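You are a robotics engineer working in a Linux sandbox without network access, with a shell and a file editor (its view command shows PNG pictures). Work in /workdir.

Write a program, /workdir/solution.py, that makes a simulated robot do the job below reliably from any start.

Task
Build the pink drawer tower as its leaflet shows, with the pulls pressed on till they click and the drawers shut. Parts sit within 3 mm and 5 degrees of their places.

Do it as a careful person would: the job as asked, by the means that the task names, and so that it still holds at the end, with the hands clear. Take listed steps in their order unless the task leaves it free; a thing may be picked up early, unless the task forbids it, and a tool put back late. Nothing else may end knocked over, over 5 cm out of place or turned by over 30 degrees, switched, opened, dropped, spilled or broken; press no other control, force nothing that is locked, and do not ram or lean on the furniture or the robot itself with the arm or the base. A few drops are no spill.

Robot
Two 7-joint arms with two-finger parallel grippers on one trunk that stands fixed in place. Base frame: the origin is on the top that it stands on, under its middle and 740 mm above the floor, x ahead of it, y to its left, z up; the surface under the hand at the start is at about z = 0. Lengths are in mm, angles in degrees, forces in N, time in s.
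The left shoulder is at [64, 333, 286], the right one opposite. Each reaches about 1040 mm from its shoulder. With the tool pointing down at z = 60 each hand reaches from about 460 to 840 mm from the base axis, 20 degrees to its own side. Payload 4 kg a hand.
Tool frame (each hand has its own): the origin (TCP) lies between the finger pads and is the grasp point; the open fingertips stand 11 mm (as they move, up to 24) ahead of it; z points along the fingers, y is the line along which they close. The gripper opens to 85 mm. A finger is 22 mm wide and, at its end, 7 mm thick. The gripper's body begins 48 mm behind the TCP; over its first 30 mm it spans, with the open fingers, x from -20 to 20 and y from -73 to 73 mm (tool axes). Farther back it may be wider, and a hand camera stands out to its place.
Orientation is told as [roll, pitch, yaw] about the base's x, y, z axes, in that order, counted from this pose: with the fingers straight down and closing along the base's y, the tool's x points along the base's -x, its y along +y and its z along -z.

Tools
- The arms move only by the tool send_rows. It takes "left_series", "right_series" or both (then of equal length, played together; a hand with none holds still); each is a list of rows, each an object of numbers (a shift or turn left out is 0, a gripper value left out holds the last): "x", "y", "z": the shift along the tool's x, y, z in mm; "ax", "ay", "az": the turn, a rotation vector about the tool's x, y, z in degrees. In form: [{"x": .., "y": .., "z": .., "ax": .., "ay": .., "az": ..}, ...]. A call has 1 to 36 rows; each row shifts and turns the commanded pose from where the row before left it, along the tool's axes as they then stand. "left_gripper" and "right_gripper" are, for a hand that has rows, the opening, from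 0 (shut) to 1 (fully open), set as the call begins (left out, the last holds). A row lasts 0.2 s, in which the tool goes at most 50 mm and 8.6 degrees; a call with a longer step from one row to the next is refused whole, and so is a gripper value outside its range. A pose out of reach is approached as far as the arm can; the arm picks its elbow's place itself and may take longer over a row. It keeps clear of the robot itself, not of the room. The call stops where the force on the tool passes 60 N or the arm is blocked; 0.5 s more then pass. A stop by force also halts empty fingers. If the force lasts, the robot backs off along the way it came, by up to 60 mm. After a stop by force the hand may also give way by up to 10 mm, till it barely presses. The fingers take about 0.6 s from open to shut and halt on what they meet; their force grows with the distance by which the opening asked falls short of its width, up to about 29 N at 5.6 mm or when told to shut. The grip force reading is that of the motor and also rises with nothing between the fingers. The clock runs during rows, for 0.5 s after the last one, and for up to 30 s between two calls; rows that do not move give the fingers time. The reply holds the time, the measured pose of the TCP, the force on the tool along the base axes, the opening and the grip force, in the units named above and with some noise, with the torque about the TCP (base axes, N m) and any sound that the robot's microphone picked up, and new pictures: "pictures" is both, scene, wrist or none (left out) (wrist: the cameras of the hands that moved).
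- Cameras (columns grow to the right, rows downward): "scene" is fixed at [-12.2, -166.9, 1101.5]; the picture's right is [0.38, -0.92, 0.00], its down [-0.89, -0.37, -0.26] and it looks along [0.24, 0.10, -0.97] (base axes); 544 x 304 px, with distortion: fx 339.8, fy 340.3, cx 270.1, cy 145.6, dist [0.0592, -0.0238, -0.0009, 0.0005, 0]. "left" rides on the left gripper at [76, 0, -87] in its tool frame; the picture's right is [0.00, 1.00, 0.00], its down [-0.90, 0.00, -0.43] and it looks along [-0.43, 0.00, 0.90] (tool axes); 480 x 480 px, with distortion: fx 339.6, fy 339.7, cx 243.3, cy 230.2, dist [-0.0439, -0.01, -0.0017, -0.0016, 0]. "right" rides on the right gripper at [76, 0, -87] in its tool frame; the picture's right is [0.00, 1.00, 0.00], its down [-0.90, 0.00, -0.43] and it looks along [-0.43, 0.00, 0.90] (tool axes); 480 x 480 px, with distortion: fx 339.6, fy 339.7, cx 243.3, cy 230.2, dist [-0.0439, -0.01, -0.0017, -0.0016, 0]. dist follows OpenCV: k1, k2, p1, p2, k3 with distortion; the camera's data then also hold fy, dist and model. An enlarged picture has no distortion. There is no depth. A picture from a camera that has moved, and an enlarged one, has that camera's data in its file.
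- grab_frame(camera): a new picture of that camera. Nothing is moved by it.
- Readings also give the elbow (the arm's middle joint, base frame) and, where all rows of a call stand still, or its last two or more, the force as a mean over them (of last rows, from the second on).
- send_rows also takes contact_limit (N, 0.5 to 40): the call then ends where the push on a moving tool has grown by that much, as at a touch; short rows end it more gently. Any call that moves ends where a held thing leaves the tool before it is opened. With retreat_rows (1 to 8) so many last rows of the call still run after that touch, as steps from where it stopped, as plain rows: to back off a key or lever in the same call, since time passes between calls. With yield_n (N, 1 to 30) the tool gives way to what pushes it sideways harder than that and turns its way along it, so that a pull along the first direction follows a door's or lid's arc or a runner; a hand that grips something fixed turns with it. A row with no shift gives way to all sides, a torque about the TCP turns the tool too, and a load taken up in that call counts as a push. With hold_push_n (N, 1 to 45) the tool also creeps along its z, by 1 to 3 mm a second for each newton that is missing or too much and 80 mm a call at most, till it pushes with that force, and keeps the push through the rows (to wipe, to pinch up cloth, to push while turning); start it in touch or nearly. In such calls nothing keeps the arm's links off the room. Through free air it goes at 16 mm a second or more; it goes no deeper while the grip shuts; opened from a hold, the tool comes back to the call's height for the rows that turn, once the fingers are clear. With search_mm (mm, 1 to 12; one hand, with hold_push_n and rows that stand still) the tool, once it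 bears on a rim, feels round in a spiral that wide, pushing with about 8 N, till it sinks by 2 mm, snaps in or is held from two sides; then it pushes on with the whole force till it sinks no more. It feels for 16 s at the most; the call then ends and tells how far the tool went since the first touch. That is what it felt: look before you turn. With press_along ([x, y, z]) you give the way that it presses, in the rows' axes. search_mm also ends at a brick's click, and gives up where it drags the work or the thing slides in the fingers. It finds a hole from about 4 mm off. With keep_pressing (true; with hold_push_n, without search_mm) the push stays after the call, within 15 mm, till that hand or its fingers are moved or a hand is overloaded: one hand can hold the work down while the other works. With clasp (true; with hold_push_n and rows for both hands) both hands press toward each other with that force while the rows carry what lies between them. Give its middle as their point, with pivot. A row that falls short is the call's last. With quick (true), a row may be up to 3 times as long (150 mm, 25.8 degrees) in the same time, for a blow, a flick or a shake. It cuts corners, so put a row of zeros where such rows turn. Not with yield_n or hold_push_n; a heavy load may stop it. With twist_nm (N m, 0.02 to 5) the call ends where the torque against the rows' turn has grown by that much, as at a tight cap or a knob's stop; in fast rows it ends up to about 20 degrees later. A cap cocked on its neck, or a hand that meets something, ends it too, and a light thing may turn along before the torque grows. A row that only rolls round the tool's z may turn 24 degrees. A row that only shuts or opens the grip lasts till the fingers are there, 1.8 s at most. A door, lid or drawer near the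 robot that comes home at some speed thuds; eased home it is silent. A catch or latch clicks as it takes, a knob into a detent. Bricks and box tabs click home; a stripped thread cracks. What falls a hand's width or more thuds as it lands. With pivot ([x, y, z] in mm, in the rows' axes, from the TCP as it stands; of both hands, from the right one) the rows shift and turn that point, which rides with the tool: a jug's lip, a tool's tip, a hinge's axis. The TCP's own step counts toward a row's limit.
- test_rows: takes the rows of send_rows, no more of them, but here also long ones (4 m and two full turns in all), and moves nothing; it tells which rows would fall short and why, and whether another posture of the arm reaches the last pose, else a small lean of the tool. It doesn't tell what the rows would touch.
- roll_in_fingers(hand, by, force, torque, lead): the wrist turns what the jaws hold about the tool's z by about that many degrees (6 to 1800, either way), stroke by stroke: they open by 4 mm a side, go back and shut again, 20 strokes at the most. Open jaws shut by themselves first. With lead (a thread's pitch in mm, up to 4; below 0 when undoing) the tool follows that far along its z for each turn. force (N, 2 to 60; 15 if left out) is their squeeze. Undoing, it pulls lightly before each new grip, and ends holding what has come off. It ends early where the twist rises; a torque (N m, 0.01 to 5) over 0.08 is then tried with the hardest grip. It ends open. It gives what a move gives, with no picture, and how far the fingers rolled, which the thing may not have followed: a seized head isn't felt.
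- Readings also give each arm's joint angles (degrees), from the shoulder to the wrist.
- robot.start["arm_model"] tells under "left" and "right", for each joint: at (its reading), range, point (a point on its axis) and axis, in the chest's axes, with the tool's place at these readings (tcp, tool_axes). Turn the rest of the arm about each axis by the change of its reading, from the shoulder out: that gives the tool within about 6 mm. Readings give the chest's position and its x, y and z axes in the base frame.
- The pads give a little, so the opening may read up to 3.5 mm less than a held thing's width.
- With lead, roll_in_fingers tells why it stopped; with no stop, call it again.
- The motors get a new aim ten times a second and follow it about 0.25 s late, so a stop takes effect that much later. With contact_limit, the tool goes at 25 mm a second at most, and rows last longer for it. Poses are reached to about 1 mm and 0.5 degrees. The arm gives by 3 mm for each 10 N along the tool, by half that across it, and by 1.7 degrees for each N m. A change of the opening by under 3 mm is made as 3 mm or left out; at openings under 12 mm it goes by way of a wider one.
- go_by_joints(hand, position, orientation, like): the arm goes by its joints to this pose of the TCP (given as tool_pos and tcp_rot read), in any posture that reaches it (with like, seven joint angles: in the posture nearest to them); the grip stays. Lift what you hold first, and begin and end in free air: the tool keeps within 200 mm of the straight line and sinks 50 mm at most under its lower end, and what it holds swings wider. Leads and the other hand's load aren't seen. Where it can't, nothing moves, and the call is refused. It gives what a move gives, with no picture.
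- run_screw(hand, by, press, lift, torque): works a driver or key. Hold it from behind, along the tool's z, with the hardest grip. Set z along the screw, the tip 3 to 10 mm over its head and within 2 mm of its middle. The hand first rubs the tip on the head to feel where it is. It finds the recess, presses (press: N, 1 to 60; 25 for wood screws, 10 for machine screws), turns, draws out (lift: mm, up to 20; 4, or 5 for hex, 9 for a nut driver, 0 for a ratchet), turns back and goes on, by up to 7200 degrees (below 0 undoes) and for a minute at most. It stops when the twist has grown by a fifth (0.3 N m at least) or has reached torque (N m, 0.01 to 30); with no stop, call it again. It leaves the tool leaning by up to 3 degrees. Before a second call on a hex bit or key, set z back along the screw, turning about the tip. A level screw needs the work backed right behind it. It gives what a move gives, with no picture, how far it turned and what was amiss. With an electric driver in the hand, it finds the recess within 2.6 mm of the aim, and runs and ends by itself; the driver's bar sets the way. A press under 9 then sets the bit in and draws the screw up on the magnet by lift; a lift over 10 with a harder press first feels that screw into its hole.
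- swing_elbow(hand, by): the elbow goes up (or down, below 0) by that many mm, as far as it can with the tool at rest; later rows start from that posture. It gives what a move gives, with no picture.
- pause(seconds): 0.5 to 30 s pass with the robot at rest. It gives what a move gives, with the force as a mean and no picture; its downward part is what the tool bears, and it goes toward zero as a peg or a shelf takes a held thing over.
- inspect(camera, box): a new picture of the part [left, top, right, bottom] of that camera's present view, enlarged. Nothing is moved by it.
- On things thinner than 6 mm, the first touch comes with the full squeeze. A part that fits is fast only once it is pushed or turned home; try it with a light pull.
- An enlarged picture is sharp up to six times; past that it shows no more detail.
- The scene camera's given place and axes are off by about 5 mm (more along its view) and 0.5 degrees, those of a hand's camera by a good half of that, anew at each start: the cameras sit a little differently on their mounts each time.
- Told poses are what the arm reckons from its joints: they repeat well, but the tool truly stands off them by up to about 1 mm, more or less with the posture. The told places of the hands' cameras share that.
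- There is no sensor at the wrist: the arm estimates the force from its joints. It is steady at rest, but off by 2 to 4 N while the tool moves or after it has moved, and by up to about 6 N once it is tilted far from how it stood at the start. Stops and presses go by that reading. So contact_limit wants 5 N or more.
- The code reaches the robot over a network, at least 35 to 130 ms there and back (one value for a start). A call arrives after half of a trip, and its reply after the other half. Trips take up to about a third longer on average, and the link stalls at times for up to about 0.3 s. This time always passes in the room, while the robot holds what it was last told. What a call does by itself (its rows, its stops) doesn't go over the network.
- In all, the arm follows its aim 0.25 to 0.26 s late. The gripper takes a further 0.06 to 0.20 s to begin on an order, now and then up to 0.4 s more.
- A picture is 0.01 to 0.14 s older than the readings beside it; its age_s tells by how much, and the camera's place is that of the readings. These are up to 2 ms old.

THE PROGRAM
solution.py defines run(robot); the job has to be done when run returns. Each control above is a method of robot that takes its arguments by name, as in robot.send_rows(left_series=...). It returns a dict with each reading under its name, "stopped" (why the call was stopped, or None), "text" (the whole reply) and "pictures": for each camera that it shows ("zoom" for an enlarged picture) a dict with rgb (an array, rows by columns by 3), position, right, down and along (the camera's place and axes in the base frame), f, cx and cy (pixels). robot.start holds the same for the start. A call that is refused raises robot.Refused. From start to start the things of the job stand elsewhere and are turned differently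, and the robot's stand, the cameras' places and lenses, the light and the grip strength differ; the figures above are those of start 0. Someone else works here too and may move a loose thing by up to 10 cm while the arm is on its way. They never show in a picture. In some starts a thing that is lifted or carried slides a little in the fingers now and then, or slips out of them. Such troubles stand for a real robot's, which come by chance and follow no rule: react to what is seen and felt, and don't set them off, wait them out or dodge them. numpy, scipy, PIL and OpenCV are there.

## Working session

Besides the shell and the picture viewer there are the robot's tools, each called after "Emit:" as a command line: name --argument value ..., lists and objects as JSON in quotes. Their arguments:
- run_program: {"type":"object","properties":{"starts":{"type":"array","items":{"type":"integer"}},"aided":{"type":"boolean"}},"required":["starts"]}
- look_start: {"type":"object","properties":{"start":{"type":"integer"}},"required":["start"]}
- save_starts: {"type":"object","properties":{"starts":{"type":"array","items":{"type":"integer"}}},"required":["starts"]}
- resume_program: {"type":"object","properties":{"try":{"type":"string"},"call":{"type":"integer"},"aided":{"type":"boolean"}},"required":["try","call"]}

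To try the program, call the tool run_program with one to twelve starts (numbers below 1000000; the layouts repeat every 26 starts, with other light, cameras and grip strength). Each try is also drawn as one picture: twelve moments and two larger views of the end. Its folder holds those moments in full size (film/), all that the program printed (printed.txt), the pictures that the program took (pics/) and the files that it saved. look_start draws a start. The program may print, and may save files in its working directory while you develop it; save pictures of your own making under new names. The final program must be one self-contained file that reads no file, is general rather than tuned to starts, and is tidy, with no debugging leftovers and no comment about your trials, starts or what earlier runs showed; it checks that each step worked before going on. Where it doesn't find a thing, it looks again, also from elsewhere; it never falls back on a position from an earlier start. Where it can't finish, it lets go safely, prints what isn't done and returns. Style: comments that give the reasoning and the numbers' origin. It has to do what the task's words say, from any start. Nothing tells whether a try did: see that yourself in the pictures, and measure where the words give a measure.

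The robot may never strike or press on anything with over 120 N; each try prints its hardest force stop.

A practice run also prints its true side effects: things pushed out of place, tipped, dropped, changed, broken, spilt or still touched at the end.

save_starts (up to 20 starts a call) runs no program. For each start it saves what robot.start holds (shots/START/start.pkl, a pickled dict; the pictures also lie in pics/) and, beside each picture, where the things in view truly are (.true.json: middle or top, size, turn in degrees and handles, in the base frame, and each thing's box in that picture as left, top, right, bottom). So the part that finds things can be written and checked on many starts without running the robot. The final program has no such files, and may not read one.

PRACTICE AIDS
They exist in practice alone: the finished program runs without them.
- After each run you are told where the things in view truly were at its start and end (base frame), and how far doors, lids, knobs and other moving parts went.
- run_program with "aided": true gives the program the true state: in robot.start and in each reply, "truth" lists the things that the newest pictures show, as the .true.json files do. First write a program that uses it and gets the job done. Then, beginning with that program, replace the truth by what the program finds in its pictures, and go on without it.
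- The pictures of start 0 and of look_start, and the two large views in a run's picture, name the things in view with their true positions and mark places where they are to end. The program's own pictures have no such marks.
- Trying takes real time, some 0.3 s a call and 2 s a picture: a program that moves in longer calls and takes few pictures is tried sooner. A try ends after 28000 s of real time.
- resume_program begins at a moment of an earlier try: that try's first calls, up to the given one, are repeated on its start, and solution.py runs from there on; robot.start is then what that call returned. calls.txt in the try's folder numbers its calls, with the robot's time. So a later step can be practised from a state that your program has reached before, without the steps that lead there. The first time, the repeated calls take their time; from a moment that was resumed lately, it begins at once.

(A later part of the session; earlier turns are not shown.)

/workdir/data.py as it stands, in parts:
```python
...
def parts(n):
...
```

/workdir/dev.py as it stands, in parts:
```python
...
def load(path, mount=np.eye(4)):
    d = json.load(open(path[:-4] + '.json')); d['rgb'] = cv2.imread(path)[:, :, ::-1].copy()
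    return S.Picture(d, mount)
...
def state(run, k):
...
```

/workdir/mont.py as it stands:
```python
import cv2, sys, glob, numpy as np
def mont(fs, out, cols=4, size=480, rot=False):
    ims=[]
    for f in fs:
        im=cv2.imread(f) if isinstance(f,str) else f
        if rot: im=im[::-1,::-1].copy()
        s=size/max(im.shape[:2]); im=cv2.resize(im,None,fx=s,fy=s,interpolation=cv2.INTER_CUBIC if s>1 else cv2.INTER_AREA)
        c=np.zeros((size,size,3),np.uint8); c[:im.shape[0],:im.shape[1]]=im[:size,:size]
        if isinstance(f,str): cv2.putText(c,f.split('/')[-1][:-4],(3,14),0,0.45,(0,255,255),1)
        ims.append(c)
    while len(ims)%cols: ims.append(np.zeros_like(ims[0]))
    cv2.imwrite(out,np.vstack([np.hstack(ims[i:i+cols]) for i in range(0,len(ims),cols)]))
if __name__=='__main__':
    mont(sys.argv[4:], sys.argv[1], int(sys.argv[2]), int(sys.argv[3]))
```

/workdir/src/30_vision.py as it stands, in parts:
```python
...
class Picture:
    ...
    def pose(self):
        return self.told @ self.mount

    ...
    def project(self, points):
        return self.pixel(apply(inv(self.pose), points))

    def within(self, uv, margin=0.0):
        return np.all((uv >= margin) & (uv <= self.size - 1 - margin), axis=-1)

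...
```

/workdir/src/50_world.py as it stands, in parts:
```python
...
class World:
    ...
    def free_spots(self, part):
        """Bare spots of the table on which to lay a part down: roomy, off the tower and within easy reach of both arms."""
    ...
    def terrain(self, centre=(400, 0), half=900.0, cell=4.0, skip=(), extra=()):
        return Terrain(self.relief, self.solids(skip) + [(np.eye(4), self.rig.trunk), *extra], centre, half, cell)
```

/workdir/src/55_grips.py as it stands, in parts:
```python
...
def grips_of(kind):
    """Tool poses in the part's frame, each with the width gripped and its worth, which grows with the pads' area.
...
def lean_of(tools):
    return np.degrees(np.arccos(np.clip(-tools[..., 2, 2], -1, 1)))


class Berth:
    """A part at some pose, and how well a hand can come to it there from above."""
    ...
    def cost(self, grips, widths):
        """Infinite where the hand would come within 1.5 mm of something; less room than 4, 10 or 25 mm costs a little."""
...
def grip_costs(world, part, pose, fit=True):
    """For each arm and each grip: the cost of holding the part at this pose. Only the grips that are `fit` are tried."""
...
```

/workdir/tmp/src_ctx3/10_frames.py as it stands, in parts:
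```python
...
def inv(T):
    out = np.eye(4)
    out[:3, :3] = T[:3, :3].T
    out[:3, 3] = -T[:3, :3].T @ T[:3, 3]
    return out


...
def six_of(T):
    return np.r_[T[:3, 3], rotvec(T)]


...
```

```bash
cd /workdir && for r in 022_start53 022_start54 022_start48 022_start50; do echo "## $r"; W=520 ./sm $r; done
```

```text
## 022_start53
 found Counter({'wall': 6, 'drawer': 3, 'divider': 3, 'pull': 3, 'shelf': 2, 'top': 1, 'base': 1, 'cu found Counter({'wall': 6, 'drawer': 3, 'divider': 3, 'pull': 3, 'shelf': 2, 'top': 1, 'base': 1, 'cu se.70 se.60 se.52 an.49 NOTE any 56 47 [-0.01 0.54 0.84 8.62] 0.3 se.36(f005) an.53 NOTE any 19 57 [0.4 0.29 0.87 7.58] -0.5
1: wall R w12 c0.25 se.70 ha.55 to.66 v0 ha.58 to.73 ch.57 CK[-1.4,-0.1,0.2,-0.0,2.2,-0.2]
2: wall R w12 c0.21 se.66 ha.53 to.67 v1 ha.56 to.69 ch.65 ok
3: drawer L w2.8 c0.16 se.70 ha.44 to.66 TM[1.0,-0.7,2.4,0.0] v-0 ha.42 to.63 ch.67 ok
4: pull R w26.0 c2.13 se.46 ha.57 to.65 ho.62 v1 ha.53 "heard: snap" pressed [ 0.8 0.9 -8.6] snap to.64 ho.56 ch.73 ok
5: divider R w3.0 c0.13 se.70 ha.62 to.66 ho.68 v2 ha.80 to.70 ho.66 ch.66 CK[-2.0,-0.4,-0.4,0.2,0.1,-0.0] drawer 0 is out by 0.1
6: shelf R w26.5 c0.26 se.61 ha.67 to.67 v-0 ha.62 ch.65 ok
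7: wall R w12 c0.2 se.67 ha.53 to.63 v-0 ha.55 to.58 ch.60 ok
8: wall R w12 c0.18 se.64 ha.59 to.62 v0 ha.57 to.64 ch.64 ok
9: drawer R w2.8 c0.15 se.73 ha.47 to.65 v-1 ha.47 to.67 ch.71 ok
10: <no pull can be brought to its place> <no pull can be brought to its place> <no pull can be brought to its place> <no pull can be brought to its place> <no pull can be brought to its place> <no pull can be brought to its place> <no pull can be brought to its place> <no pull can be brought to its place> <no pull can be brought to its place> <no pull can be brought to its place> <no pull can be brought to its place> <no pull can be brought to its place> <no pull can be brought to its place> <no pull can be brough
## 022_start54
 found Counter({'wall': 6, 'drawer': 3, 'divider': 3, 'pull': 3, 'shelf': 2, 'top': 1, 'base': 1}) found Counter({'wall': 6, 'drawer': 3, 'divider': 3, 'pull': 3, 'shelf': 2, 'top': 1, 'base': 1, 'cu found Counter({'wall': 6, 'drawer': 3, 'divider': 3, 'pull': 3, 'shelf': 2, 'top': 1, 'base': 1, 'cu se.66 se.38(f002) an.37(f003) NOTE any 28 27 [0.05 0.51 0.86 6.33] -1.8 se.55 an.55 NOTE any 65 65 [0.01 0.47 0.88 6.45] -1.7 se.25(f006) an.46 NOTE any -4 36 [-0.42 0.22 0.88 4.66] -3.5
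1: wall R w12 c0.17 se.66 ha.48 to.76 v1 ha.60 to.81 ch.60 CK[-1.6,-0.1,0.3,-0.3,2.2,-0.2]
2: wall R w12 c0.27 se.66 ha.46 to.67 v0 ha.60 to.66 ch.69 ok
3: drawer R w2.8 c0.2 se.74 ha.41 to.69 v-0 ha.45 to.67 ch.63 ok
4: pull R w26.0 c2.75 se.66 ha.54 to.61 TM[2.0,0.2,-0.8,-0.1] ho.63 "heard: snap" v2 ha.77 to.00(f031) to.66 TM[-1.6,0.1,0.7,-0.2] ho.62 ch.46 ok
5: divider R w3.0 c0.04 se.74 ha.35(f036) to.67 ho.62 v0 ha.68 to.67 ho.66 ch.72 CK[3.1,-0.4,-0.1,-0.2,-0.1,0.1] to.62 TM[1.9,-0.0,-0.1,-0.1] ho.62 ch.71 ok drawer 0 is out by 0.54
6: shelf R w26.5 c0.24 se.59 ha.59 to.62 v0 ha.59 ch.64 ok
7: wall R w12 c0.17 se.71 ha.46 to.67 v-0 ha.60 to.61 ch.62 ok
8: wall R w12 c0.22 se.64 ha.59 to.60 v0 ha.58 to.62 ch.67 ok
9: drawer R w2.8 c0.1 se.72 ha.53 to.64 v-1 ha.55 to.67 ch.68 ok
10: pull R w26.0 c4.18 STOP se.49 !stopped in row 25 (right hand): the held thing left the tool; the comm! "heard: thud" <the pull slipped out of the fingers> refound pull [ 410. -135. 149. 31. -20. -63.] -> [ 466. -138. 8. 27. -18. -67.] se.41 an.42 NOTE any 34 34 [0.07 0.5 0.86 7.69] -0.5 pull L w26.0 c1.87 se.71 ha.62 to.65 TM[1.0,-2.2,0.4,0.2] ho.56 v7 ha.70 <the pull does not go in> ha.60 to.66 ho.51 v8 ha.66 v8 ha.68 v7 ha.73 v7 ha.70 v9 ha.71 <the pull does not go in> ha.67 to.65 ho.57 v7 ha.76 v7 ha.81 v7 h
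11: divider R w3.0 c0.03 se.76 ha.10(f101) to.66 TM[-1.8,2.3,0.5,0.1] ho.66 v0 ha.47 to.64 ho.65 ch.58 CK[2.5,0.1,-0.1,-0.3,0.1,-0.4] drawer 1 is out by -0.1
12: shelf L w26.5 c0.43 se.65 ha.57 to.62 TM[0.5,-2.4,0.8,0.0] v-0 ha.57 ch.66 ok
13: wall R w12 c0.17 se.64 ha.50 to.65 v0 ha.58 to.56 ch.61 ok
14: wall R w12 c0.03 se.65 ha.58 to.59 TM[0.8,2.0,0.3,0.2] v0 ha.56 to.52 ch.59 ok
15: drawer R w2.8 c0.23 se.73 ha.42 to.58 v-1 ha.40 to.65 ch.70 ok
16: <no pull can be brought to its place> <no pull can be brought to its place> <no pull can be brought to its place> <no pull can be brought to its place> <no pull can be brought to its place> <no pull can be brought to its place> <no pull can be brought to its place> <no pull can be brought to its place> <no pull can be brought to its place> <no pull can be brought to its place> <no pull can be brought to its place> <no pull can be brought to its place> <no pull can be brought to its place> <no pull can be brough
## 022_start48
 found Counter({'wall': 6, 'drawer': 3, 'divider': 3, 'pull': 3, 'shelf': 2, 'top': 1, 'base': 1, 'cu found Counter({'wall': 6, 'drawer': 3, 'divider': 3, 'pull': 3, 'shelf': 2, 'top': 1, 'base': 1, 'cu se.68 se.61 se.54 an.56 NOTE any 64 67 [-0.01 0.48 0.88 6.94] -1.2 se.53 an.54 NOTE any 61 61 [0.27 0.41 0.87 9.29] 0.9
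1: wall R w12 c0.17 se.70 ha.57 to.75 v1 ha.67 to.81 ch.65 CK[-1.6,0.1,0.5,0.1,2.1,-0.1]
2: wall R w12 c0.2 se.70 ha.51 to.70 v0 ha.64 to.76 ch.65 ok
3: drawer R w2.8 c0.15 se.75 ha.53 SLID[0,0,4,-1,2,0] to.70 v33 ha.52 <the drawer does not go in> ha.52 to.70 v-0 ha.60 to.72 ch.73 ok
4: pull R w26.0 c2.76 se.70 ha.77 to.64 ho.66 "heard: snap" v0 ha.86 to.85 ho.00(f034) ch.61 ok
5: divider R w3.0 c0.04 se.80 ha.72 to.69 ho.63 v-1 ha.77 to.67 ho.67 ch.60 CK[2.0,-0.1,-0.1,0.1,0.0,-0.1] drawer 0 is out by 0.43
6: shelf R w26.5 c0.28 se.62 ha.63 to.70 v0 ha.60 ch.64 ok
7: wall R w12 c0.17 se.71 ha.60 SLID[0,0,6,0,1,0] to.68 v0 ha.65 to.63 ch.63 ok
8: wall R w12 c0.18 se.70 ha.67 to.63 v0 ha.65 to.68 ch.68 ok
9: drawer R w2.8 c0.13 se.77 ha.50 to.64 v1 ha.59 to.72 ch.73 ok
10: pull R w26.0 c3.12 se.69 ha.69 SLID[-1,0,1,0,-3,0] to.75 ho.77 v5 ha.72 "heard: snap" pressed [ 0.7 0.5 -10.3] snap to.61 ho.66 ch.62 ok
11: divider R w3.0 c0.03 se.78 ha.74 to.68 ho.67 v-0 ha.77 to.63 ho.65 ch.63 CK[2.0,-0.0,-0.2,0.2,-0.0,-0.2] drawer 1 is out by 1.83 to.69 ho.66 drawer 1 is out by -0.05
12: shelf R w26.5 c0.25 se.67 ha.66 to.69 v0 ha.65 ch.68 ok
13: wall R w12 c0.17 se.70 ha.65 to.65 v1 ha.67 to.61 ch.63 ok
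14: wall R w12 c0.02 se.70 ha.66 to.62 v0 ha.64 to.62 ch.63 ok
15: drawer L w2.8 c0.16 se.68 ha.34(f103) SLID[3,0,1,0,-7,0] to.61 TM[-0.8,1.9,-0.2,0.0] <something is in the way of the drawer> "heard: thud" ha.55 SLID[-1,0,12,0,7,0] to.53 v0 ha.56 to.37(f108) TM[0.4,1.6,-0.3,-0.0] ch.69 ok
16: pull L w26.0 c6.5 STOP se.48 ha.46 v-1 se.60 pull R w26.0 c1.75 se.54 ha.71 to.41 TM[0.5,-1.6,-1.0,0.0] ho.49 v8 ha.55 <the pull does not go in> ha.76 to.40 ho.76 v2 ha.60 "heard: snap" pressed [-0.1 0.7 -9.6] snap to.38(f122) ho.63 ch.61 ok
17: divider R w3.0 c0.03 se.75 ha.73 to.42 ho.72 v-1 ha.78 to.40 TM[-10.1,-5.2,-0.7,-0.0] ho.30(f131) ch.55 ok drawer 2 is out by -3.64
18: top R w18.4 c0.03 se.75 ha.71 to.61 TM[10.2,5.5,0.6,-0.1] v0 ha.67 ch.69 CK[-0.6,-0.6,-1.0,-0.3,3.0,0.1]
19: cup L w42 c0.06 se.00(f138) se.00(f139) an.24(f140) NOTE any -121 -4 [ 0.02 0.35 -0.93 49.21] -3.1 <a cup is not where it was> refound cup [ 328. -276. -0. 0. 0. 10.] -> [ 369. -225. -0. 0. -0. 6.] se.43 an.28(f142) NOTE any 84 5 [-0.01 -0.12 -0.99 52.15] 2.0 cup R w42 c0.02 se.48 ha.54 to.66 v-1 ha.50 to.59 ch.50 ok
20: to.47 TM[3.2,-0.8,-0.6,-3.8] ho.51 drawer 0 is out by -0.69 to.53 ho.47 drawer 1 is out by -1.43 to.49 TM[-2.5,-0.5,0.2,2.3] ho.53 drawer 2 is out by -0.6
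## 022_start50
 found Counter({'wall': 6, 'drawer': 3, 'divider': 3, 'pull': 3, 'shelf': 2, 'top': 1, 'base': 1, 'cu found Counter({'wall': 6, 'drawer': 3, 'divider': 3, 'pull': 3, 'shelf': 2, 'top': 1, 'base': 1, 'cu se.69 se.61 se.69 se.33(f004) an.58 NOTE any 14 69 [-0.58 -0.01 0.81 7.28] -0.6
1: wall R w12 c0.17 se.66 ha.53 to.76 v-0 ha.61 to.79 ch.63 ok
2: wall R w12 c0.17 se.67 ha.55 to.68 v0 ha.58 to.68 ch.66 ok
3: drawer L w2.8 c0.16 se.65 ha.47 to.65 TM[-2.4,0.2,-0.6,0.3] v-0 ha.50 to.60 ch.60 ok
4: pull R w26.0 c1.75 se.49 ha.39(f025) to.70 TM[2.2,-0.1,0.8,-0.3] ho.61 "heard: snap" v0 ha.46 to.60 ho.60 ch.62 ok
5: divider R w3.0 c0.04 se.76 ha.64 to.65 ho.64 v-0 ha.74 to.57 ho.65 ch.74 CK[2.4,0.1,-0.1,0.1,0.1,-0.0] drawer 0 is out by 1.45
6: shelf R w26.5 c0.24 se.63 ha.62 to.65 v-0 ha.63 ch.63 ok
7: wall R w12 c0.17 se.67 ha.55 to.63 v-0 ha.63 to.56 ch.59 ok
8: wall R w12 c0.17 se.65 ha.63 to.63 v0 ha.59 to.61 ch.64 ok
9: drawer R w2.8 c0.1 se.73 ha.44 to.61 v-1 ha.50 to.66 ch.69 ok
10: pull R w26.0 c3.87 STOP se.58 ha.58 SLID[0,0,-1,1,-3,0] v-0 se.64 pull R w26.0 c1.76 se.54 ha.74 to.71 ho.60 "heard: snap" v1 ha.60 to.55 ho.65 ch.61 ok
11: divider R w3.0 c0.03 se.77 ha.51 to.65 ho.66 v-0 ha.71 to.54 ho.67 ch.71 CK[2.2,0.1,-0.1,0.1,0.1,-0.0] drawer 1 is out by 1.2
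12: shelf L w26.5 c0.33 se.57 ha.55 to.57 v-0 ha.54 ch.57 ok
13: wall R w12 c0.17 se.66 ha.54 to.61 v0 ha.61 to.53 ch.60 ok
14: wall R w12 c0.08 se.67 ha.64 to.61 v1 ha.60 to.62 ch.62 ok
15: drawer L w2.8 c0.21 se.63 ha.54 to.53 TM[-2.2,0.4,-1.1,0.4] v0 ha.53 to.59 ch.64 ok
16: <no pull can be brought to its place> <no pull can be brought to its place> <no pull can be brought to its place> <no pull can be brought to its place> <no pull can be brought to its place> <no pull can be brought to its place> <no pull can be brought to its place> <no pull can be brought to its place> <no pull can be brought to its place> <no pull can be brought to its place> <no pull can be brought to its place> <no pull can be brought to its place> <no pull can be brought to its place> <no pull can be brough
```

```bash
cd /workdir && ./lg -c 022_start48 3 3 | cut -c1-210 | sed -n '8,40p'; ./lg -c 022_start48 15 15 | cut -c1-210 | sed -n '8,40p'
```

```text
[ 384 411] . send_ r 2 {'right_gripper': 0.16} [348.4, -168.3, 71.8] [-0.1, -0.1, -82.1] F [-1.0, 0.4, 0.7] w 14.4 q [18, 28, -15, 126, 15, 28, 54] 
[ 385 412] . send_ r 2 [348.6, -168.9, 71.3] [-0.1, -0.1, -82.2] F [0.0, 1.0, 1.1] w 14.4 q [18, 28, -15, 126, 15, 28, 54] 
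[ 386 413] . send_ r 2 {'contact_limit': 8.0} [348.4, -168.8, 38.5] [-0.1, -0.1, -82.1] F [-0.6, 0.1, 2.6] w 14.4 q [20, 33, -12, 128, 17, 21, 51] 
[ 387 415] . send_ r 4 {'right_gripper': 0.0} [348.2, -169.1, 39.3] [0.2, 0.0, -82.5] F [-0.2, 0.2, 1.3] w 2.7 q [20, 32, -11, 128, 17, 21, 51] 
[ 388 416] . send_ r 4 [347.6, -169.2, 54.9] [0.2, 0.0, -82.6] F [-0.5, 0.4, -0.7] w 2.7 q [19, 30, -13, 127, 16, 24, 52] 
[ 388 417] . send_ r 1 [348.2, -168.7, 64.8] [0.2, 0.0, -82.5] F [0.3, 1.4, -1.2] w 2.7 q [18, 29, -14, 127, 16, 26, 53] 
[ 389 417] lookout [-53. 5. 59.] 0.32
[ 392 422] . send_ r 18 [270.3, -69.4, 106.8] [0.6, 0.0, -136.5] F [0.3, 1.2, 1.5] w 2.7 q [45, 22, -8, 123, 7, 35, -15] 
[ 394 422] fit f020 hand_drawer match 0.53 seen 263 doubt [0.49 0.24 1.21 0.66 0.37 0.33]
[ 394 422] slid [-0.39 0.19 4.17 -0.64 1.62 0.03]
[ 396 422] fit f021 tower match 0.70 seen 559 doubt [0.07 0.13 0.25 0.19 0.2 0.1 ]
[ 396 422] tower moved [ 0.13 0.08 0.05 0.05 -0.03 -0.07]
[ 397 426] . send_ r 3 [320.6, -69.8, 117.3] [-0.1, -1.5, -136.8] F [-1.6, 0.9, -1.4] w 2.7 q [39, 25, -7, 115, 4, 41, -6] 
[ 398 427] . send_ r 5 {'contact_limit': 8.0} [319.2, -70.1, 89.5] [-0.1, -1.5, -136.8] F [-1.1, 0.8, 1.0] w 2.7 q [40, 28, -7, 117, 5, 36, -7] 
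[ 399 428] . send_ r 1 [319.3, -70.1, 89.9] [-0.1, -1.4, -136.8] F [-0.9, 0.8, 1.1] w 2.7 q [40, 28, -7, 117, 5, 36, -7] 
[ 400 429] . send_ r 2 [320.7, -70.7, 89.1] [-0.6, -1.8, -136.8] F [-0.2, 1.2, -0.8] w 2.7 q [39, 28, -7, 117, 4, 37, -6] 
[ 400 430] . send_ r 2 [320.0, -69.1, 89.9] [0.0, -1.4, -136.8] F [0.1, 0.1, 0.8] w 2.7 q [40, 28, -6, 117, 5, 36, -7] 
[ 401 431] . send_ r 2 [319.6, -70.6, 88.6] [-0.5, -1.8, -136.8] F [-0.7, 0.5, 0.4] w 2.7 q [39, 28, -7, 117, 5, 36, -6] 
[ 401 432] . send_ r 2 [320.5, -70.1, 89.7] [-0.4, -1.3, -137.3] F [-0.3, -0.2, 1.3] w 2.7 q [39, 28, -7, 117, 5, 36, -6] 
[ 403 433] . send_ r 15 {'contact_limit': 8.0} [321.1, -69.8, 85.7] [-0.4, -1.3, -137.3] F [-0.8, 0.3, 1.4] w 2.7 q [39, 29, -7, 118, 5, 35, -7] {'stopped in row 4 (right hand)': "the force on the too
[ 403 433] lowered [-1.58 0.38 33.38 -0.03 0.26 -0.4 ]
[ 404 433] fit f022 hand_drawer match 0.52 seen 265 doubt [0.49 0.21 1.23 0.67 0.38 0.32]
[ 404 433] slid [-0.33 -0.28 0.31 -0.23 0.65 0.05]
[ 405 435] . send_ r 1 [320.5, -70.2, 90.3] [-0.4, -1.3, -137.3] F [-0.1, -0.3, -0.6] w 2.7 q [39, 28, -7, 117, 5, 36, -6] 
[ 405 435] SETBACK the drawer does not go in
[ 406 436] . send_ r 4 [320.7, -70.4, 117.8] [-0.4, -1.3, -137.3] F [-0.7, 0.7, -1.2] w 2.7 q [39, 25, -7, 116, 4, 41, -6] 
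[ 407 436] lookout [-52. 6. 59.] 0.32
[ 408 438] . send_ r 2 [272.5, -69.1, 111.0] [-0.5, -2.3, -136.9] F [1.0, -0.4, 0.1] w 2.7 q [44, 23, -8, 121, 4, 38, -11] 
[ 410 438] fit f023 hand_drawer match 0.52 seen 265 doubt [0.49 0.21 1.29 0.7 0.38 0.32]
[ 410 438] slid [-0.01 0.04 0.13 -0.03 0.13 -0.03]
[ 413 438] fit f024 tower match 0.70 seen 564 doubt [0.08 0.13 0.26 0.19 0.19 0.1 ]
[ 413 438] tower moved [-0.15 -0.05 0.09 0. -0.04 -0. ]
[ 414 441] . send_ r 2 [321.1, -70.1, 116.7] [-0.6, -2.4, -136.9] F [-2.2, 0.4, -0.1] w 2.7 q [38, 26, -8, 114, 4, 42, -5] 
[ 913 1041] fit f102 see_drawer match 0.68 seen 642 doubt [0.08 0.07 0.19 0.17 0.18 0.11]
[ 913 1041] merits [271, -112, 247, -114] moved [-0.2 -1.9 1. 0. 0.2 -0.2]
[ 914 1044] . send_ r 1 [311.0, -474.5, 420.5] [0.2, 0.0, -119.9] F [-0.3, 0.6, 0.4] w 22.2 q [-18, -4, 11, 89, 1, 94, 89] 
[ 914 1046] . send_ l 3 [254.4, -315.1, 72.2] [-0.2, -0.1, 73.9] F [-1.3, 0.8, -0.2] w 85.0 q [73, 63, -2, 45, 2, 72, 32] 
[ 915 1047] . send_ l 2 {'left_gripper': 0.16} [254.6, -315.9, 72.7] [0.0, 0.4, 73.8] F [0.8, 0.6, -0.8] w 13.7 q [72, 63, -2, 45, 1, 72, 32] 
[ 916 1048] . send_ l 2 [253.2, -315.6, 71.9] [0.0, 0.4, 73.3] F [1.5, 0.5, -0.8] w 13.7 q [72, 63, -2, 46, 2, 72, 33] 
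[ 916 1049] . send_ l 2 [252.4, -316.2, 72.1] [0.0, 0.3, 73.3] F [2.2, 0.8, -1.3] w 13.7 q [73, 63, -2, 45, 2, 72, 33] 
[ 916 1050] . send_ l 2 [252.6, -315.0, 70.7] [0.1, -0.1, 73.4] F [1.5, 0.2, -1.0] w 13.7 q [73, 63, -2, 45, 2, 72, 33] 
[ 917 1051] . send_ l 2 [251.6, -315.9, 72.1] [0.0, -0.1, 73.4] F [2.7, 0.3, -2.2] w 13.7 q [73, 63, -2, 45, 2, 72, 32] 
[ 917 1053] . send_ l 2 {'contact_limit': 8.0} [251.5, -316.1, 39.8] [0.1, -0.2, 73.4] F [1.0, 1.7, 0.6] w 13.7 q [73, 65, -2, 46, 2, 69, 32] 
[ 918 1054] . send_ l 2 [252.8, -315.7, 41.2] [0.0, 0.6, 73.4] F [1.1, 1.8, -1.9] w 13.7 q [72, 64, -2, 47, 2, 68, 33] 
[ 918 1055] . send_ l 2 [252.2, -316.0, 39.8] [-0.3, 0.2, 73.4] F [0.9, 2.5, -1.4] w 13.7 q [73, 65, -2, 47, 2, 68, 32] 
[ 919 1056] . send_ l 4 {'left_gripper': 0.0} [252.2, -316.0, 39.7] [-0.3, 0.2, 73.4] F [1.0, 2.4, -1.4] w 2.7 q [73, 65, -2, 47, 2, 68, 32] 
[ 920 1058] . send_ l 4 [252.0, -315.2, 56.3] [-0.4, 0.2, 73.4] F [1.1, 3.1, -3.0] w 2.7 q [73, 64, -2, 47, 2, 69, 32] 
[ 921 1058] . send_ l 1 [252.0, -315.4, 66.0] [-0.3, 0.2, 73.4] F [0.5, 1.5, -1.8] w 2.7 q [73, 63, -2, 46, 2, 71, 32] 
[ 922 1058] lookout [ 2. -53. 59.] 0.32
[ 924 1061] . send_ r 5 [246.1, -551.6, 420.7] [0.0, 0.0, -140.0] F [1.0, 2.5, -0.4] w 22.2 q [-27, -4, 22, 89, 2, 94, 88] 
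[ 929 1068] . send_ l 30 [255.0, -50.2, 192.1] [-0.1, -0.2, -137.1] F [0.0, 0.2, -1.0] w 2.7 q [85, 25, 32, 101, -15, 59, -90] 
[ 932 1068] fit f103 hand_drawer match 0.34 seen 281 doubt [0.58 0.22 2.26 0.78 0.53 0.3 ]
[ 932 1068] slid [ 3.23 0.18 0.81 0.16 -7.13 0.33]
[ 939 1068] fit f104 tower match 0.61 seen 698 doubt [0.07 0.14 0.28 0.2 0.18 0.1 ]
[ 939 1068] tower moved [-0.81 1.89 -0.2 0.02 -0.07 0.02]
[ 944 1072] . send_ l 3 [246.7, 3.1, 198.2] [0.1, 7.1, -136.6] F [1.0, 0.1, -3.9] w 2.7 q [93, 20, 36, 108, -5, 57, -99] 
[ 947 1074] . send_ l 5 {'contact_limit': 8.0} [247.1, 3.0, 173.4] [0.0, 7.2, -136.6] F [0.3, -2.0, 2.4] w 2.7 q [92, 22, 34, 110, -7, 53, -98] {'stopped in row 5 (left hand)': "the force on the tool 
[ 947 1074] SETBACK something is in the way of the drawer
[ 949 1075] . send_ l 3 [246.1, 3.4, 196.2] [0.0, 7.1, -136.6] F [-0.2, -0.6, -3.3] w 2.7 q [92, 20, 35, 108, -5, 57, -99] 
[ 952 1075] lookout [ -1. -56. 59.] 0.34
[ 955 1078] . send_ l 3 [249.1, -57.7, 191.3] [-0.2, 6.8, -136.7] F [0.3, 2.2, -2.0] w 2.7 q [91, 27, 33, 98, -9, 61, -100] {'heard': 'thud'} 
[ 955 1078] TEXT heard: thud
[ 958 1078] fit f105 hand_drawer match 0.55 seen 320 doubt [0.46 0.17 0.92 0.49 0.37 0.27]
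[ 958 1078] slid [-1.49 -0.19 11.82 0.34 6.59 -0.13]
[ 961 1078] fit f106 tower match 0.53 seen 727 doubt [0.09 0.17 0.34 0.22 0.18 0.12]
[ 961 1078] tower moved [-0.21 -0.2 0.02 -0.05 0.46 -0.13]
```

```bash
cd /workdir && R=runs/022_start48; python3 mont.py tmp/m.png 3 520 $R/f020* $R/f103* $R/f104* $R/f105* $R/f106* $R/f129*
```

```text
(no output)
```

View /workdir/tmp/m.png

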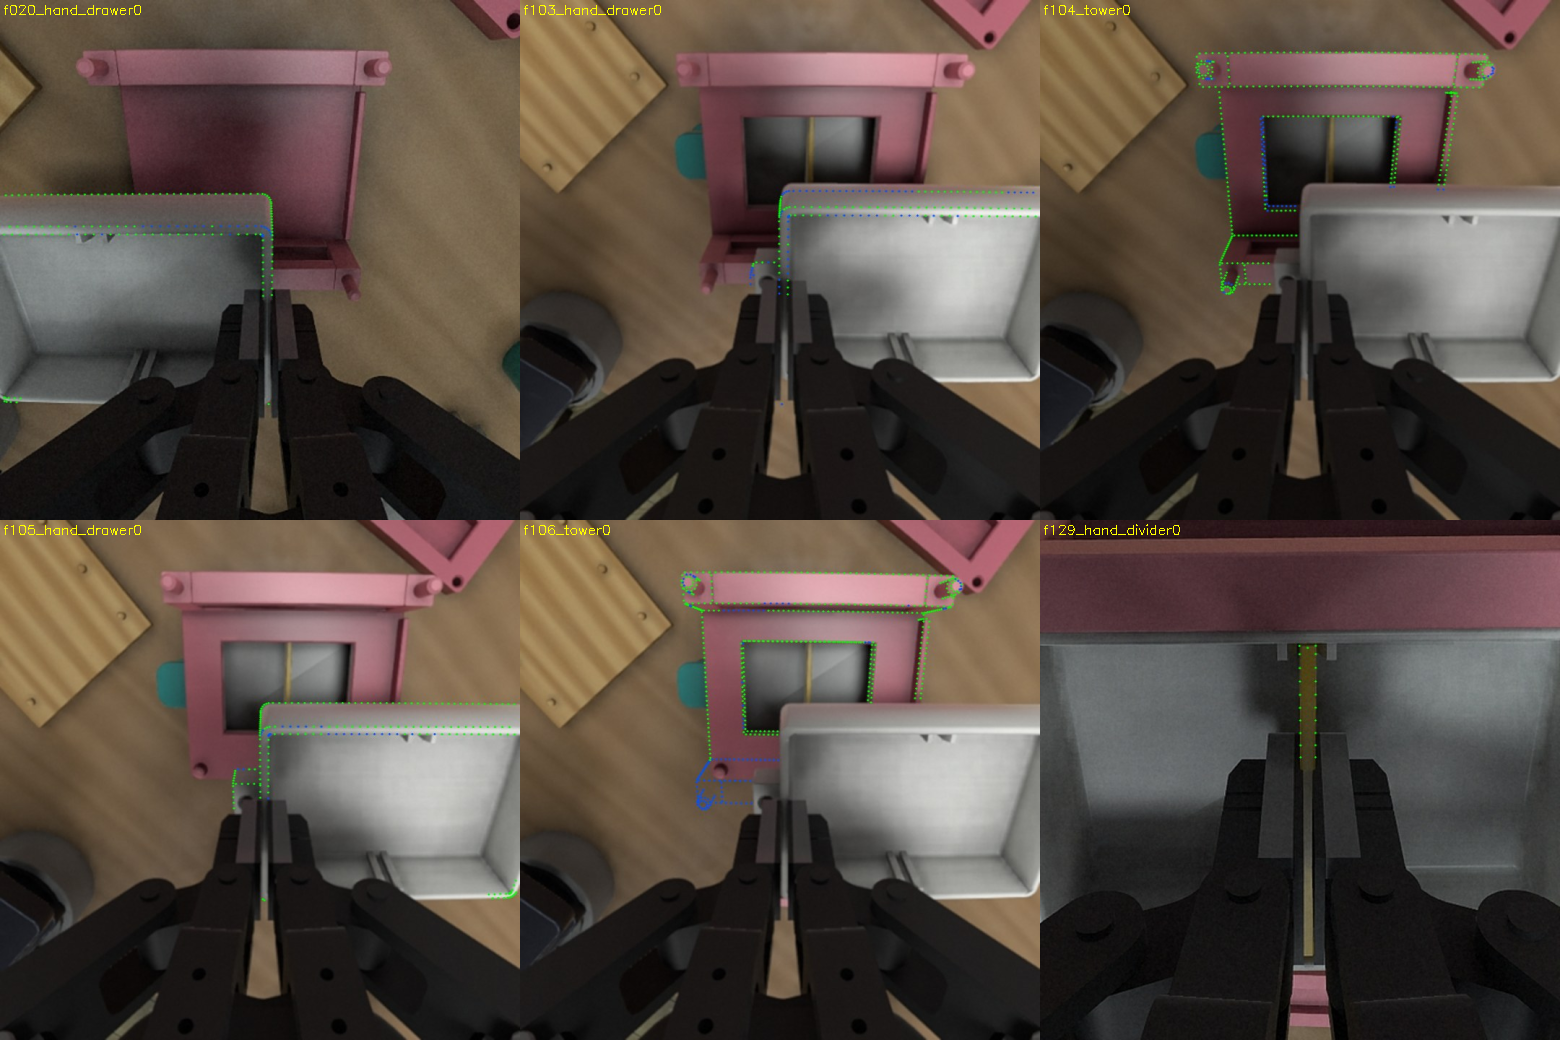

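```bash
cd /workdir && python3 mont.py tmp/m.png 4 400 runs/022_start53/f004* runs/022_start53/f006* runs/022_start54/f007* runs/022_start50/f005*; cat > t21.py <<'E'
from dev import *
import sys
for run, ck in (('022_start53', 10), ('022_start54', 16), ('022_start50', 16)):
    job = state(run, ck); w = job.world
    import pickle
    st = pickle.load(open(glob.glob(f'runs/{run}*')[0] + f'/ck{ck:02d}.pkl', 'rb'))
    for p, h in zip(w.parts, st['hosts']): p.host = None if h is None else w.parts[h]
    board = [p for p in w.parts if p.kind == 'board'][0]
    for p in w.loose:
        if p.kind != 'pull': continue
        c = S.grip_costs(w, p, p.pose)
        print(run, S.six_of(p.pose), 'in board', S.six_of(S.inv(board.pose) @ p.pose), 'feasible', np.isfinite(c).sum(1))
        seats = job.seats(ck - 1)
        print('   seat', np.isfinite(S.grip_costs(w, p, seats[0].goal)).sum(1), 'spots', list(S.itertools.islice(w.free_spots(p), 3)))
E
python3 t21.py
```

```text
022_start53 [ 618.95 -358.52    8.08   26.67   18.12   66.7 ] in board [ 50.5  178.9    8.1    8.51  41.25 151.81] feasible [0 0]
   seat [610 265] spots [array([464.,  88.]), array([396., 188.]), array([ 396., -192.])]
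022_start53 [ 390.96 -420.76    8.09   27.01  -14.53   50.51] in board [106.06 -50.8    8.1   36.89  10.5  136.11] feasible [0 0]
   seat [610 265] spots [array([464.,  88.]), array([396., 188.]), array([ 396., -192.])]
022_start54 [ 443.48 -429.49    8.16   24.89   15.81  -57.47] in board [109.09 -12.28   8.15   6.19  27.9   30.78] feasible [0 0]
   seat [107 452] spots [array([464., 108.]), array([ 416., -172.]), array([424., 224.])]
022_start50 [ 527.01 -400.02    7.87   -0.48   35.52   -0.34] in board [ 79.93  72.3    7.87 -28.21  27.38  86.65] feasible [  0 444]
   seat [336 336] spots [array([464., 120.]), array([ 300., -116.]), array([ 400., -188.])]
```

View /workdir/tmp/m.png

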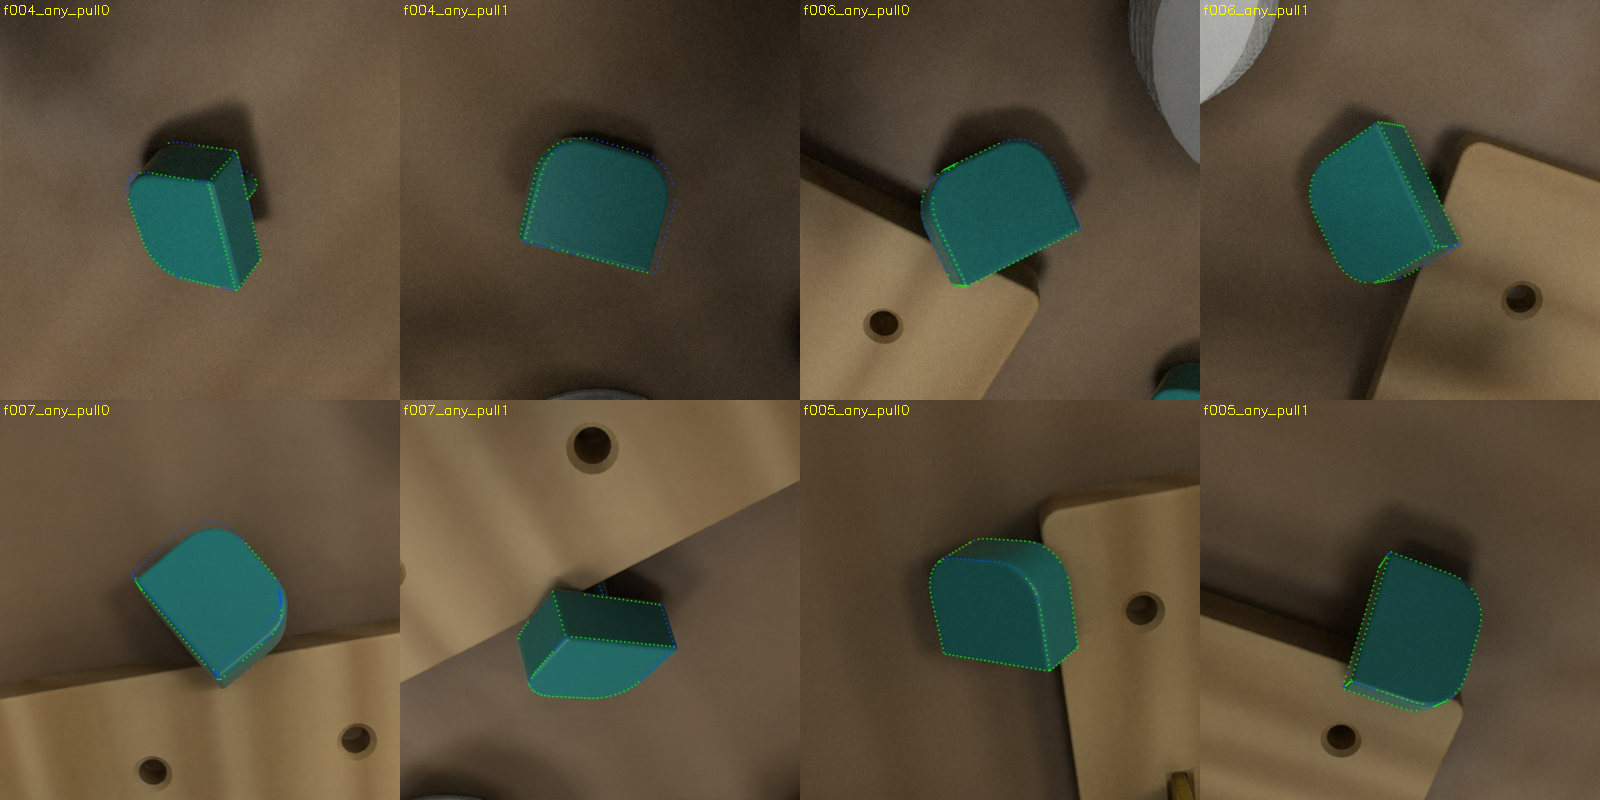

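```bash
cd /workdir && cat > t22.py <<'E'
from dev import *
import sys
job = state('022_start53', 10); w = job.world
p = [p for p in w.loose if p.kind == 'pull'][0]
t = w.terrain(p.middle, 200, 0.667); h = t.heights
v = np.interp(h, [0, 12, 50, 100, 300, 2000], [0, 50, 110, 160, 225, 255]).astype(np.uint8)
cv2.imwrite('tmp/a.png', cv2.applyColorMap(np.ascontiguousarray(v.T[::-1, ::-1]), cv2.COLORMAP_TURBO))
grips, widths, _ = S.grips_of('pull')
some = np.flatnonzero(S.lean_of(p.pose @ grips) < 61)
c = S.Berth(w, p, p.pose).cost(grips[some], widths[some]); print(len(some), np.isfinite(c).sum())
print(h[300, 280:420:7])
best = None
for f in sorted(glob.glob('runs/022_start53/pics/*right.png'))[:40]:
    pic = load(f); uv = pic.project(p.middle)
    if pic.within(uv, 40): print(f, uv.round(), pic.pose[:3, 3].round())
E
python3 t22.py
```

```text
9598 0
[ 0.   19.92 19.92 19.92 19.92 19.92 19.92  0.    0.    0.    0.    0.    0.    0.    0.    0.    0.    0.    0.    0.  ]
runs/022_start53/pics/000_right.png [365. 266.] [ 377. -528.  408.]
runs/022_start53/pics/035_right.png [ 71. 151.] [ 480. -510.  420.]
runs/022_start53/pics/045_right.png [165. 257.] [ 650. -509.  421.]
runs/022_start53/pics/090_right.png [244. 192.] [ 650. -336.  427.]
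```

```bash
cd /workdir && python3 mont.py tmp/m.png 3 520 tmp/a.png runs/022_start53/pics/090_right.png $(ls runs/022_start53/pics/*scene*.png | sed -n 2p)
```

```text
(no output)
```

View /workdir/tmp/m.png

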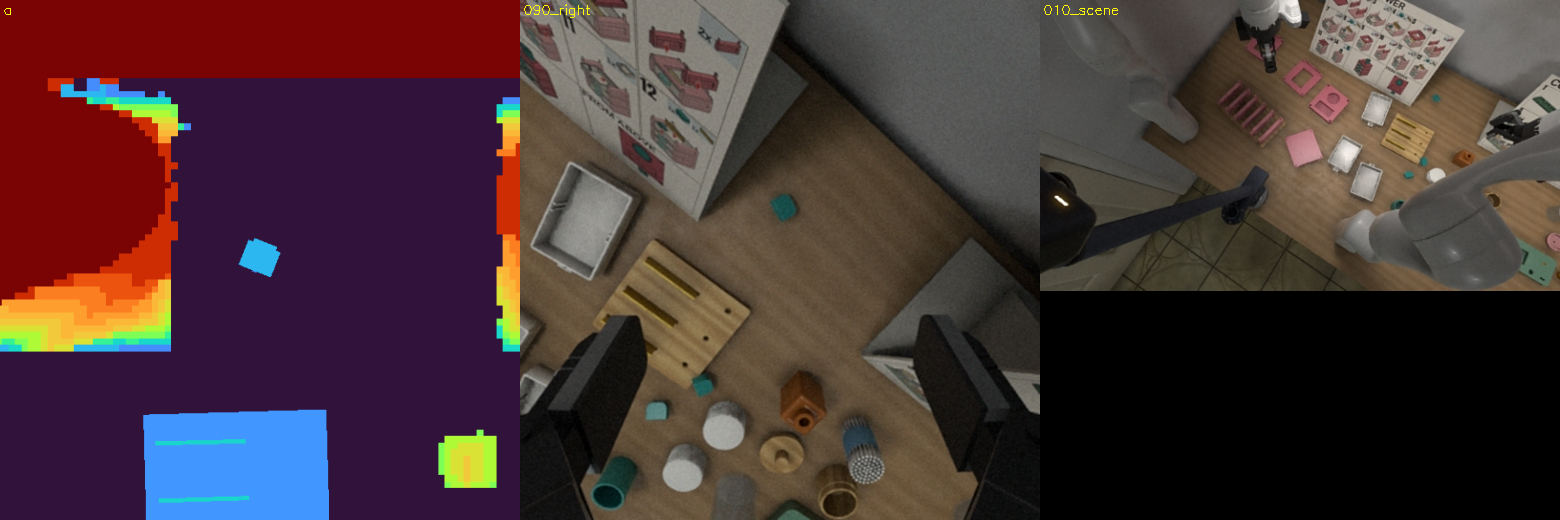

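```bash
cd /workdir && R=runs/022_start54; python3 mont.py tmp/m.png 4 400 $R/f036* $R/f101* $R/f031* runs/022_start50/f025*; ./lg -c 022_start54 10 10 | cut -c1-250 | sed -n '2,30p' | grep -v "r 2 \["; ./lg 022_start54 10 10 | grep -E "lowered|SETBACK|PLAN|CHECK|pressed" | cut -c1-100 | tail -42
```

```text
[ 690 802] PLAN pull [ 633. -325. 7.] right width 26.0 cost 4.18 leans 15 15 STOP at [464. 108. 8. 30. 0. 0.]
[ 690 802] lookout [-82. 19. 70.] 2.21
[ 694 816] . send_ r 25 [550.6, -311.0, 98.4] [0.0, -14.7, 94.8] F [-1.3, -2.2, 2.0] w 14.0 q [2, 40, 14, 93, -28, 55, -58] 
[ 697 816] fit f069 see_pull match 0.49 seen 115 doubt [0.33 0.32 0.53 0.2 0.2 1.11]
[ 697 816] merits [27, -12, -11, -8, -8, -13, -13, -8] moved [ 1.7 1.3 -0.6 -0. 0.4 0.7]
[ 698 819] . send_ r 4 [631.1, -332.3, 62.3] [0.3, -14.7, 95.3] F [-0.7, -1.5, 0.7] w 14.0 q [-1, 52, 14, 74, -29, 62, -59] 
[ 698 820] . send_ r 2 {'right_gripper': 0.42} [631.3, -331.6, 62.3] [0.3, -14.7, 95.3] F [-1.7, -1.1, 0.9] w 36.0 q [-1, 52, 14, 74, -29, 62, -60] 
[ 699 822] . send_ r 2 {'contact_limit': 8.0} [631.5, -331.5, 29.2] [0.3, -14.7, 95.3] F [-0.7, -1.1, 0.0] w 36.0 q [-1, 55, 13, 75, -30, 58, -58] 
[ 700 824] . send_ r 4 {'right_gripper': 0.0} [631.5, -331.9, 28.9] [0.1, -14.3, 95.4] F [-0.9, -1.6, 0.2] w 26.0 q [-1, 55, 13, 76, -29, 58, -58] 
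[ 701 826] . send_ r 4 [631.3, -332.1, 45.5] [0.1, -14.3, 95.4] F [-1.2, -3.5, -0.1] w 26.0 q [-1, 53, 14, 75, -29, 60, -59] 
[ 702 826] . send_ r 1 [631.1, -331.4, 55.2] [0.1, -14.5, 95.7] F [-0.7, -0.3, -0.1] w 26.0 q [-1, 53, 14, 75, -29, 61, -59] 
[ 704 831] . send_ l 17 [349.6, 329.9, 420.1] [-0.3, 0.1, -179.8] F [0.8, 0.9, -0.9] w 85.2 q [1, -3, 1, 89, 0, 94, 0] 
[ 708 836] . send_ r 36 [409.2, -135.2, 169.4] [0.3, -9.5, -155.9] F [-0.8, -0.5, -0.5] w 0.0 q [22, 28, -9, 98, 4, 64, -9] {'heard': 'thud', 'stopped in row 25 (right hand)': 'the held thing left the
[ 708 836] TEXT heard: thud
[ 708 836] SETBACK the pull slipped out of the fingers
[ 710 840] . send_ r 12 [366.2, -171.2, 259.5] [0.2, 13.9, -140.1] F [-1.6, -1.2, 0.7] w 0.0 q [12, 0, -12, 118, -5, 49, 19] 
[ 713 845] . send_ r 21 [403.0, -136.2, 265.4] [0.3, 2.1, -20.0] F [-0.6, -0.7, -1.4] w 0.0 q [9, 17, -25, 96, 6, 69, 125] 
[ 719 845] refound pull [ 410. -135. 149. 31. -20. -63.] -> [ 466. -138. 8. 27. -18. -67.]
[ 723 854] . send_ r 15 [480.1, -156.4, 90.4] [-0.2, -8.0, -39.9] F [-1.5, -1.0, 0.3] w 0.0 q [18, 35, -13, 106, 24, 40, 93] 
[ 726 859] . send_ r 21 [425.6, -151.9, 85.0] [-0.2, 2.0, -159.9] F [0.8, -0.4, -0.4] w 0.0 q [36, 30, 14, 114, -13, 35, 7] 
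[ 731 859] fit f070 see_pull match 0.41 seen 212 doubt [0.15 0.24 0.42 1.64 1.14 0.83]
[ 731 859] merits [34, -24, -21, -31, -5, -27, -19, -31] moved [ 0.2 0.2 -0.4 -0.4 -2.7 2.8]
[ 733 859] fit f071 any_pull match 0.42 seen 213 doubt [0.15 0.22 0.42 1.49 1.11 0.84]
[ 733 859] NOTE any 34 34 [0.07 0.5 0.86 7.69] -0.5
[ 734 859] PLAN pull [ 463. -140. 7.] left width 26.0 cost 1.87 leans 23 8 
[ 735 859] lookout [-45. -19. 70.] 2.28
[ 741 876] . send_ r 36 [223.0, -680.7, 420.6] [0.4, 0.3, -175.4] F [-1.8, -1.6, 0.2] w 0.0 q [-28, 11, 49, 76, -9, 96, 80] 
[ 742 878] . send_ r 9 [60.9, -710.7, 421.0] [0.1, 0.0, -179.8] F [-1.4, -1.9, 1.2] w 0.0 q [-48, 12, 54, 77, -9, 96, 101] 
[ 745 886] . send_ l 36 [404.6, -164.3, 161.7] [0.2, 23.1, -157.3] F [2.6, 0.0, -0.4] w 85.2 q [63, 46, -7, 69, 30, 68, -103] 
[ 690 802] PLAN pull [ 633. -325. 7.] right width 26.0 cost 4.18 leans 15 15 STOP at [464. 108. 8. 3
[ 708 836] SETBACK the pull slipped out of the fingers
[ 734 859] PLAN pull [ 463. -140. 7.] left width 26.0 cost 1.87 leans 23 8 
[ 776 920] lowered [ 0.49 0.1 7.28 -0.03 -0.11 0.17]
[ 779 921] SETBACK the pull does not go in
[ 795 936] lowered [ 0.31 -0.01 7.55 -0.09 -0.01 0.16]
[ 805 943] lowered [-0.28 -0.09 7.62 0.05 0.22 0.29]
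[ 817 950] lowered [ 0.52 -0.28 7.49 0.1 -0.16 -0.11]
[ 834 957] lowered [ 0.49 -0. 7.11 -0.04 -0.03 0.04]
[ 843 964] lowered [-0.55 0.33 8.89 0.21 -0.08 0.11]
[ 847 966] SETBACK the pull does not go in
[ 861 978] lowered [-0.13 -0.37 7.19 -0.25 0.11 0.15]
[ 867 982] lowered [-0.36 0.11 6.52 0.11 0.09 0.17]
[ 877 989] lowered [0.47 0.17 6.7 0.1 0.17 0.02]
[ 896 996] lowered [-0.24 0.01 7.7 -0.01 -0.08 0.05]
[ 906 1004] lowered [-0.26 0.88 7.4 -0.05 0.39 -0.09]
[ 922 1011] lowered [-1.07 0.55 7.09 -0.17 0.57 -0.08]
[ 932 1018] lowered [-0.4 0.1 9.53 0.06 0.2 0.09]
[ 944 1026] lowered [-0.13 -0.07 9.28 -0.08 -0.27 -0.01]
[ 958 1034] lowered [ 0.56 0.12 2.47 0.52 -0.15 -0.08]
[ 968 1039] CHECK pull [-0.04 0.19 0.94 -0.18 -0.16 0.36][ WARN:0@0.027] global loadsave.cpp:275 findDecoder imread_('runs/022_start54/f031*'): can't open/read file: check file path/integrity
Traceback (most recent call last):
  File "/workdir/mont.py", line 14, in <module>
    mont(sys.argv[4:], sys.argv[1], int(sys.argv[2]), int(sys.argv[3]))
    ~~~~^^^^^^^^^^^^^^^^^^^^^^^^^^^^^^^^^^^^^^^^^^^^^^^^^^^^^^^^^^^^^^^
  File "/workdir/mont.py", line 7, in mont
    s=size/max(im.shape[:2]); im=cv2.resize(im,None,fx=s,fy=s,interpolation=cv2.INTER_CUBIC if s>1 else cv2.INTER_AREA)
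               ^^^^^^^^
AttributeError: 'NoneType' object has no attribute 'shape'
```

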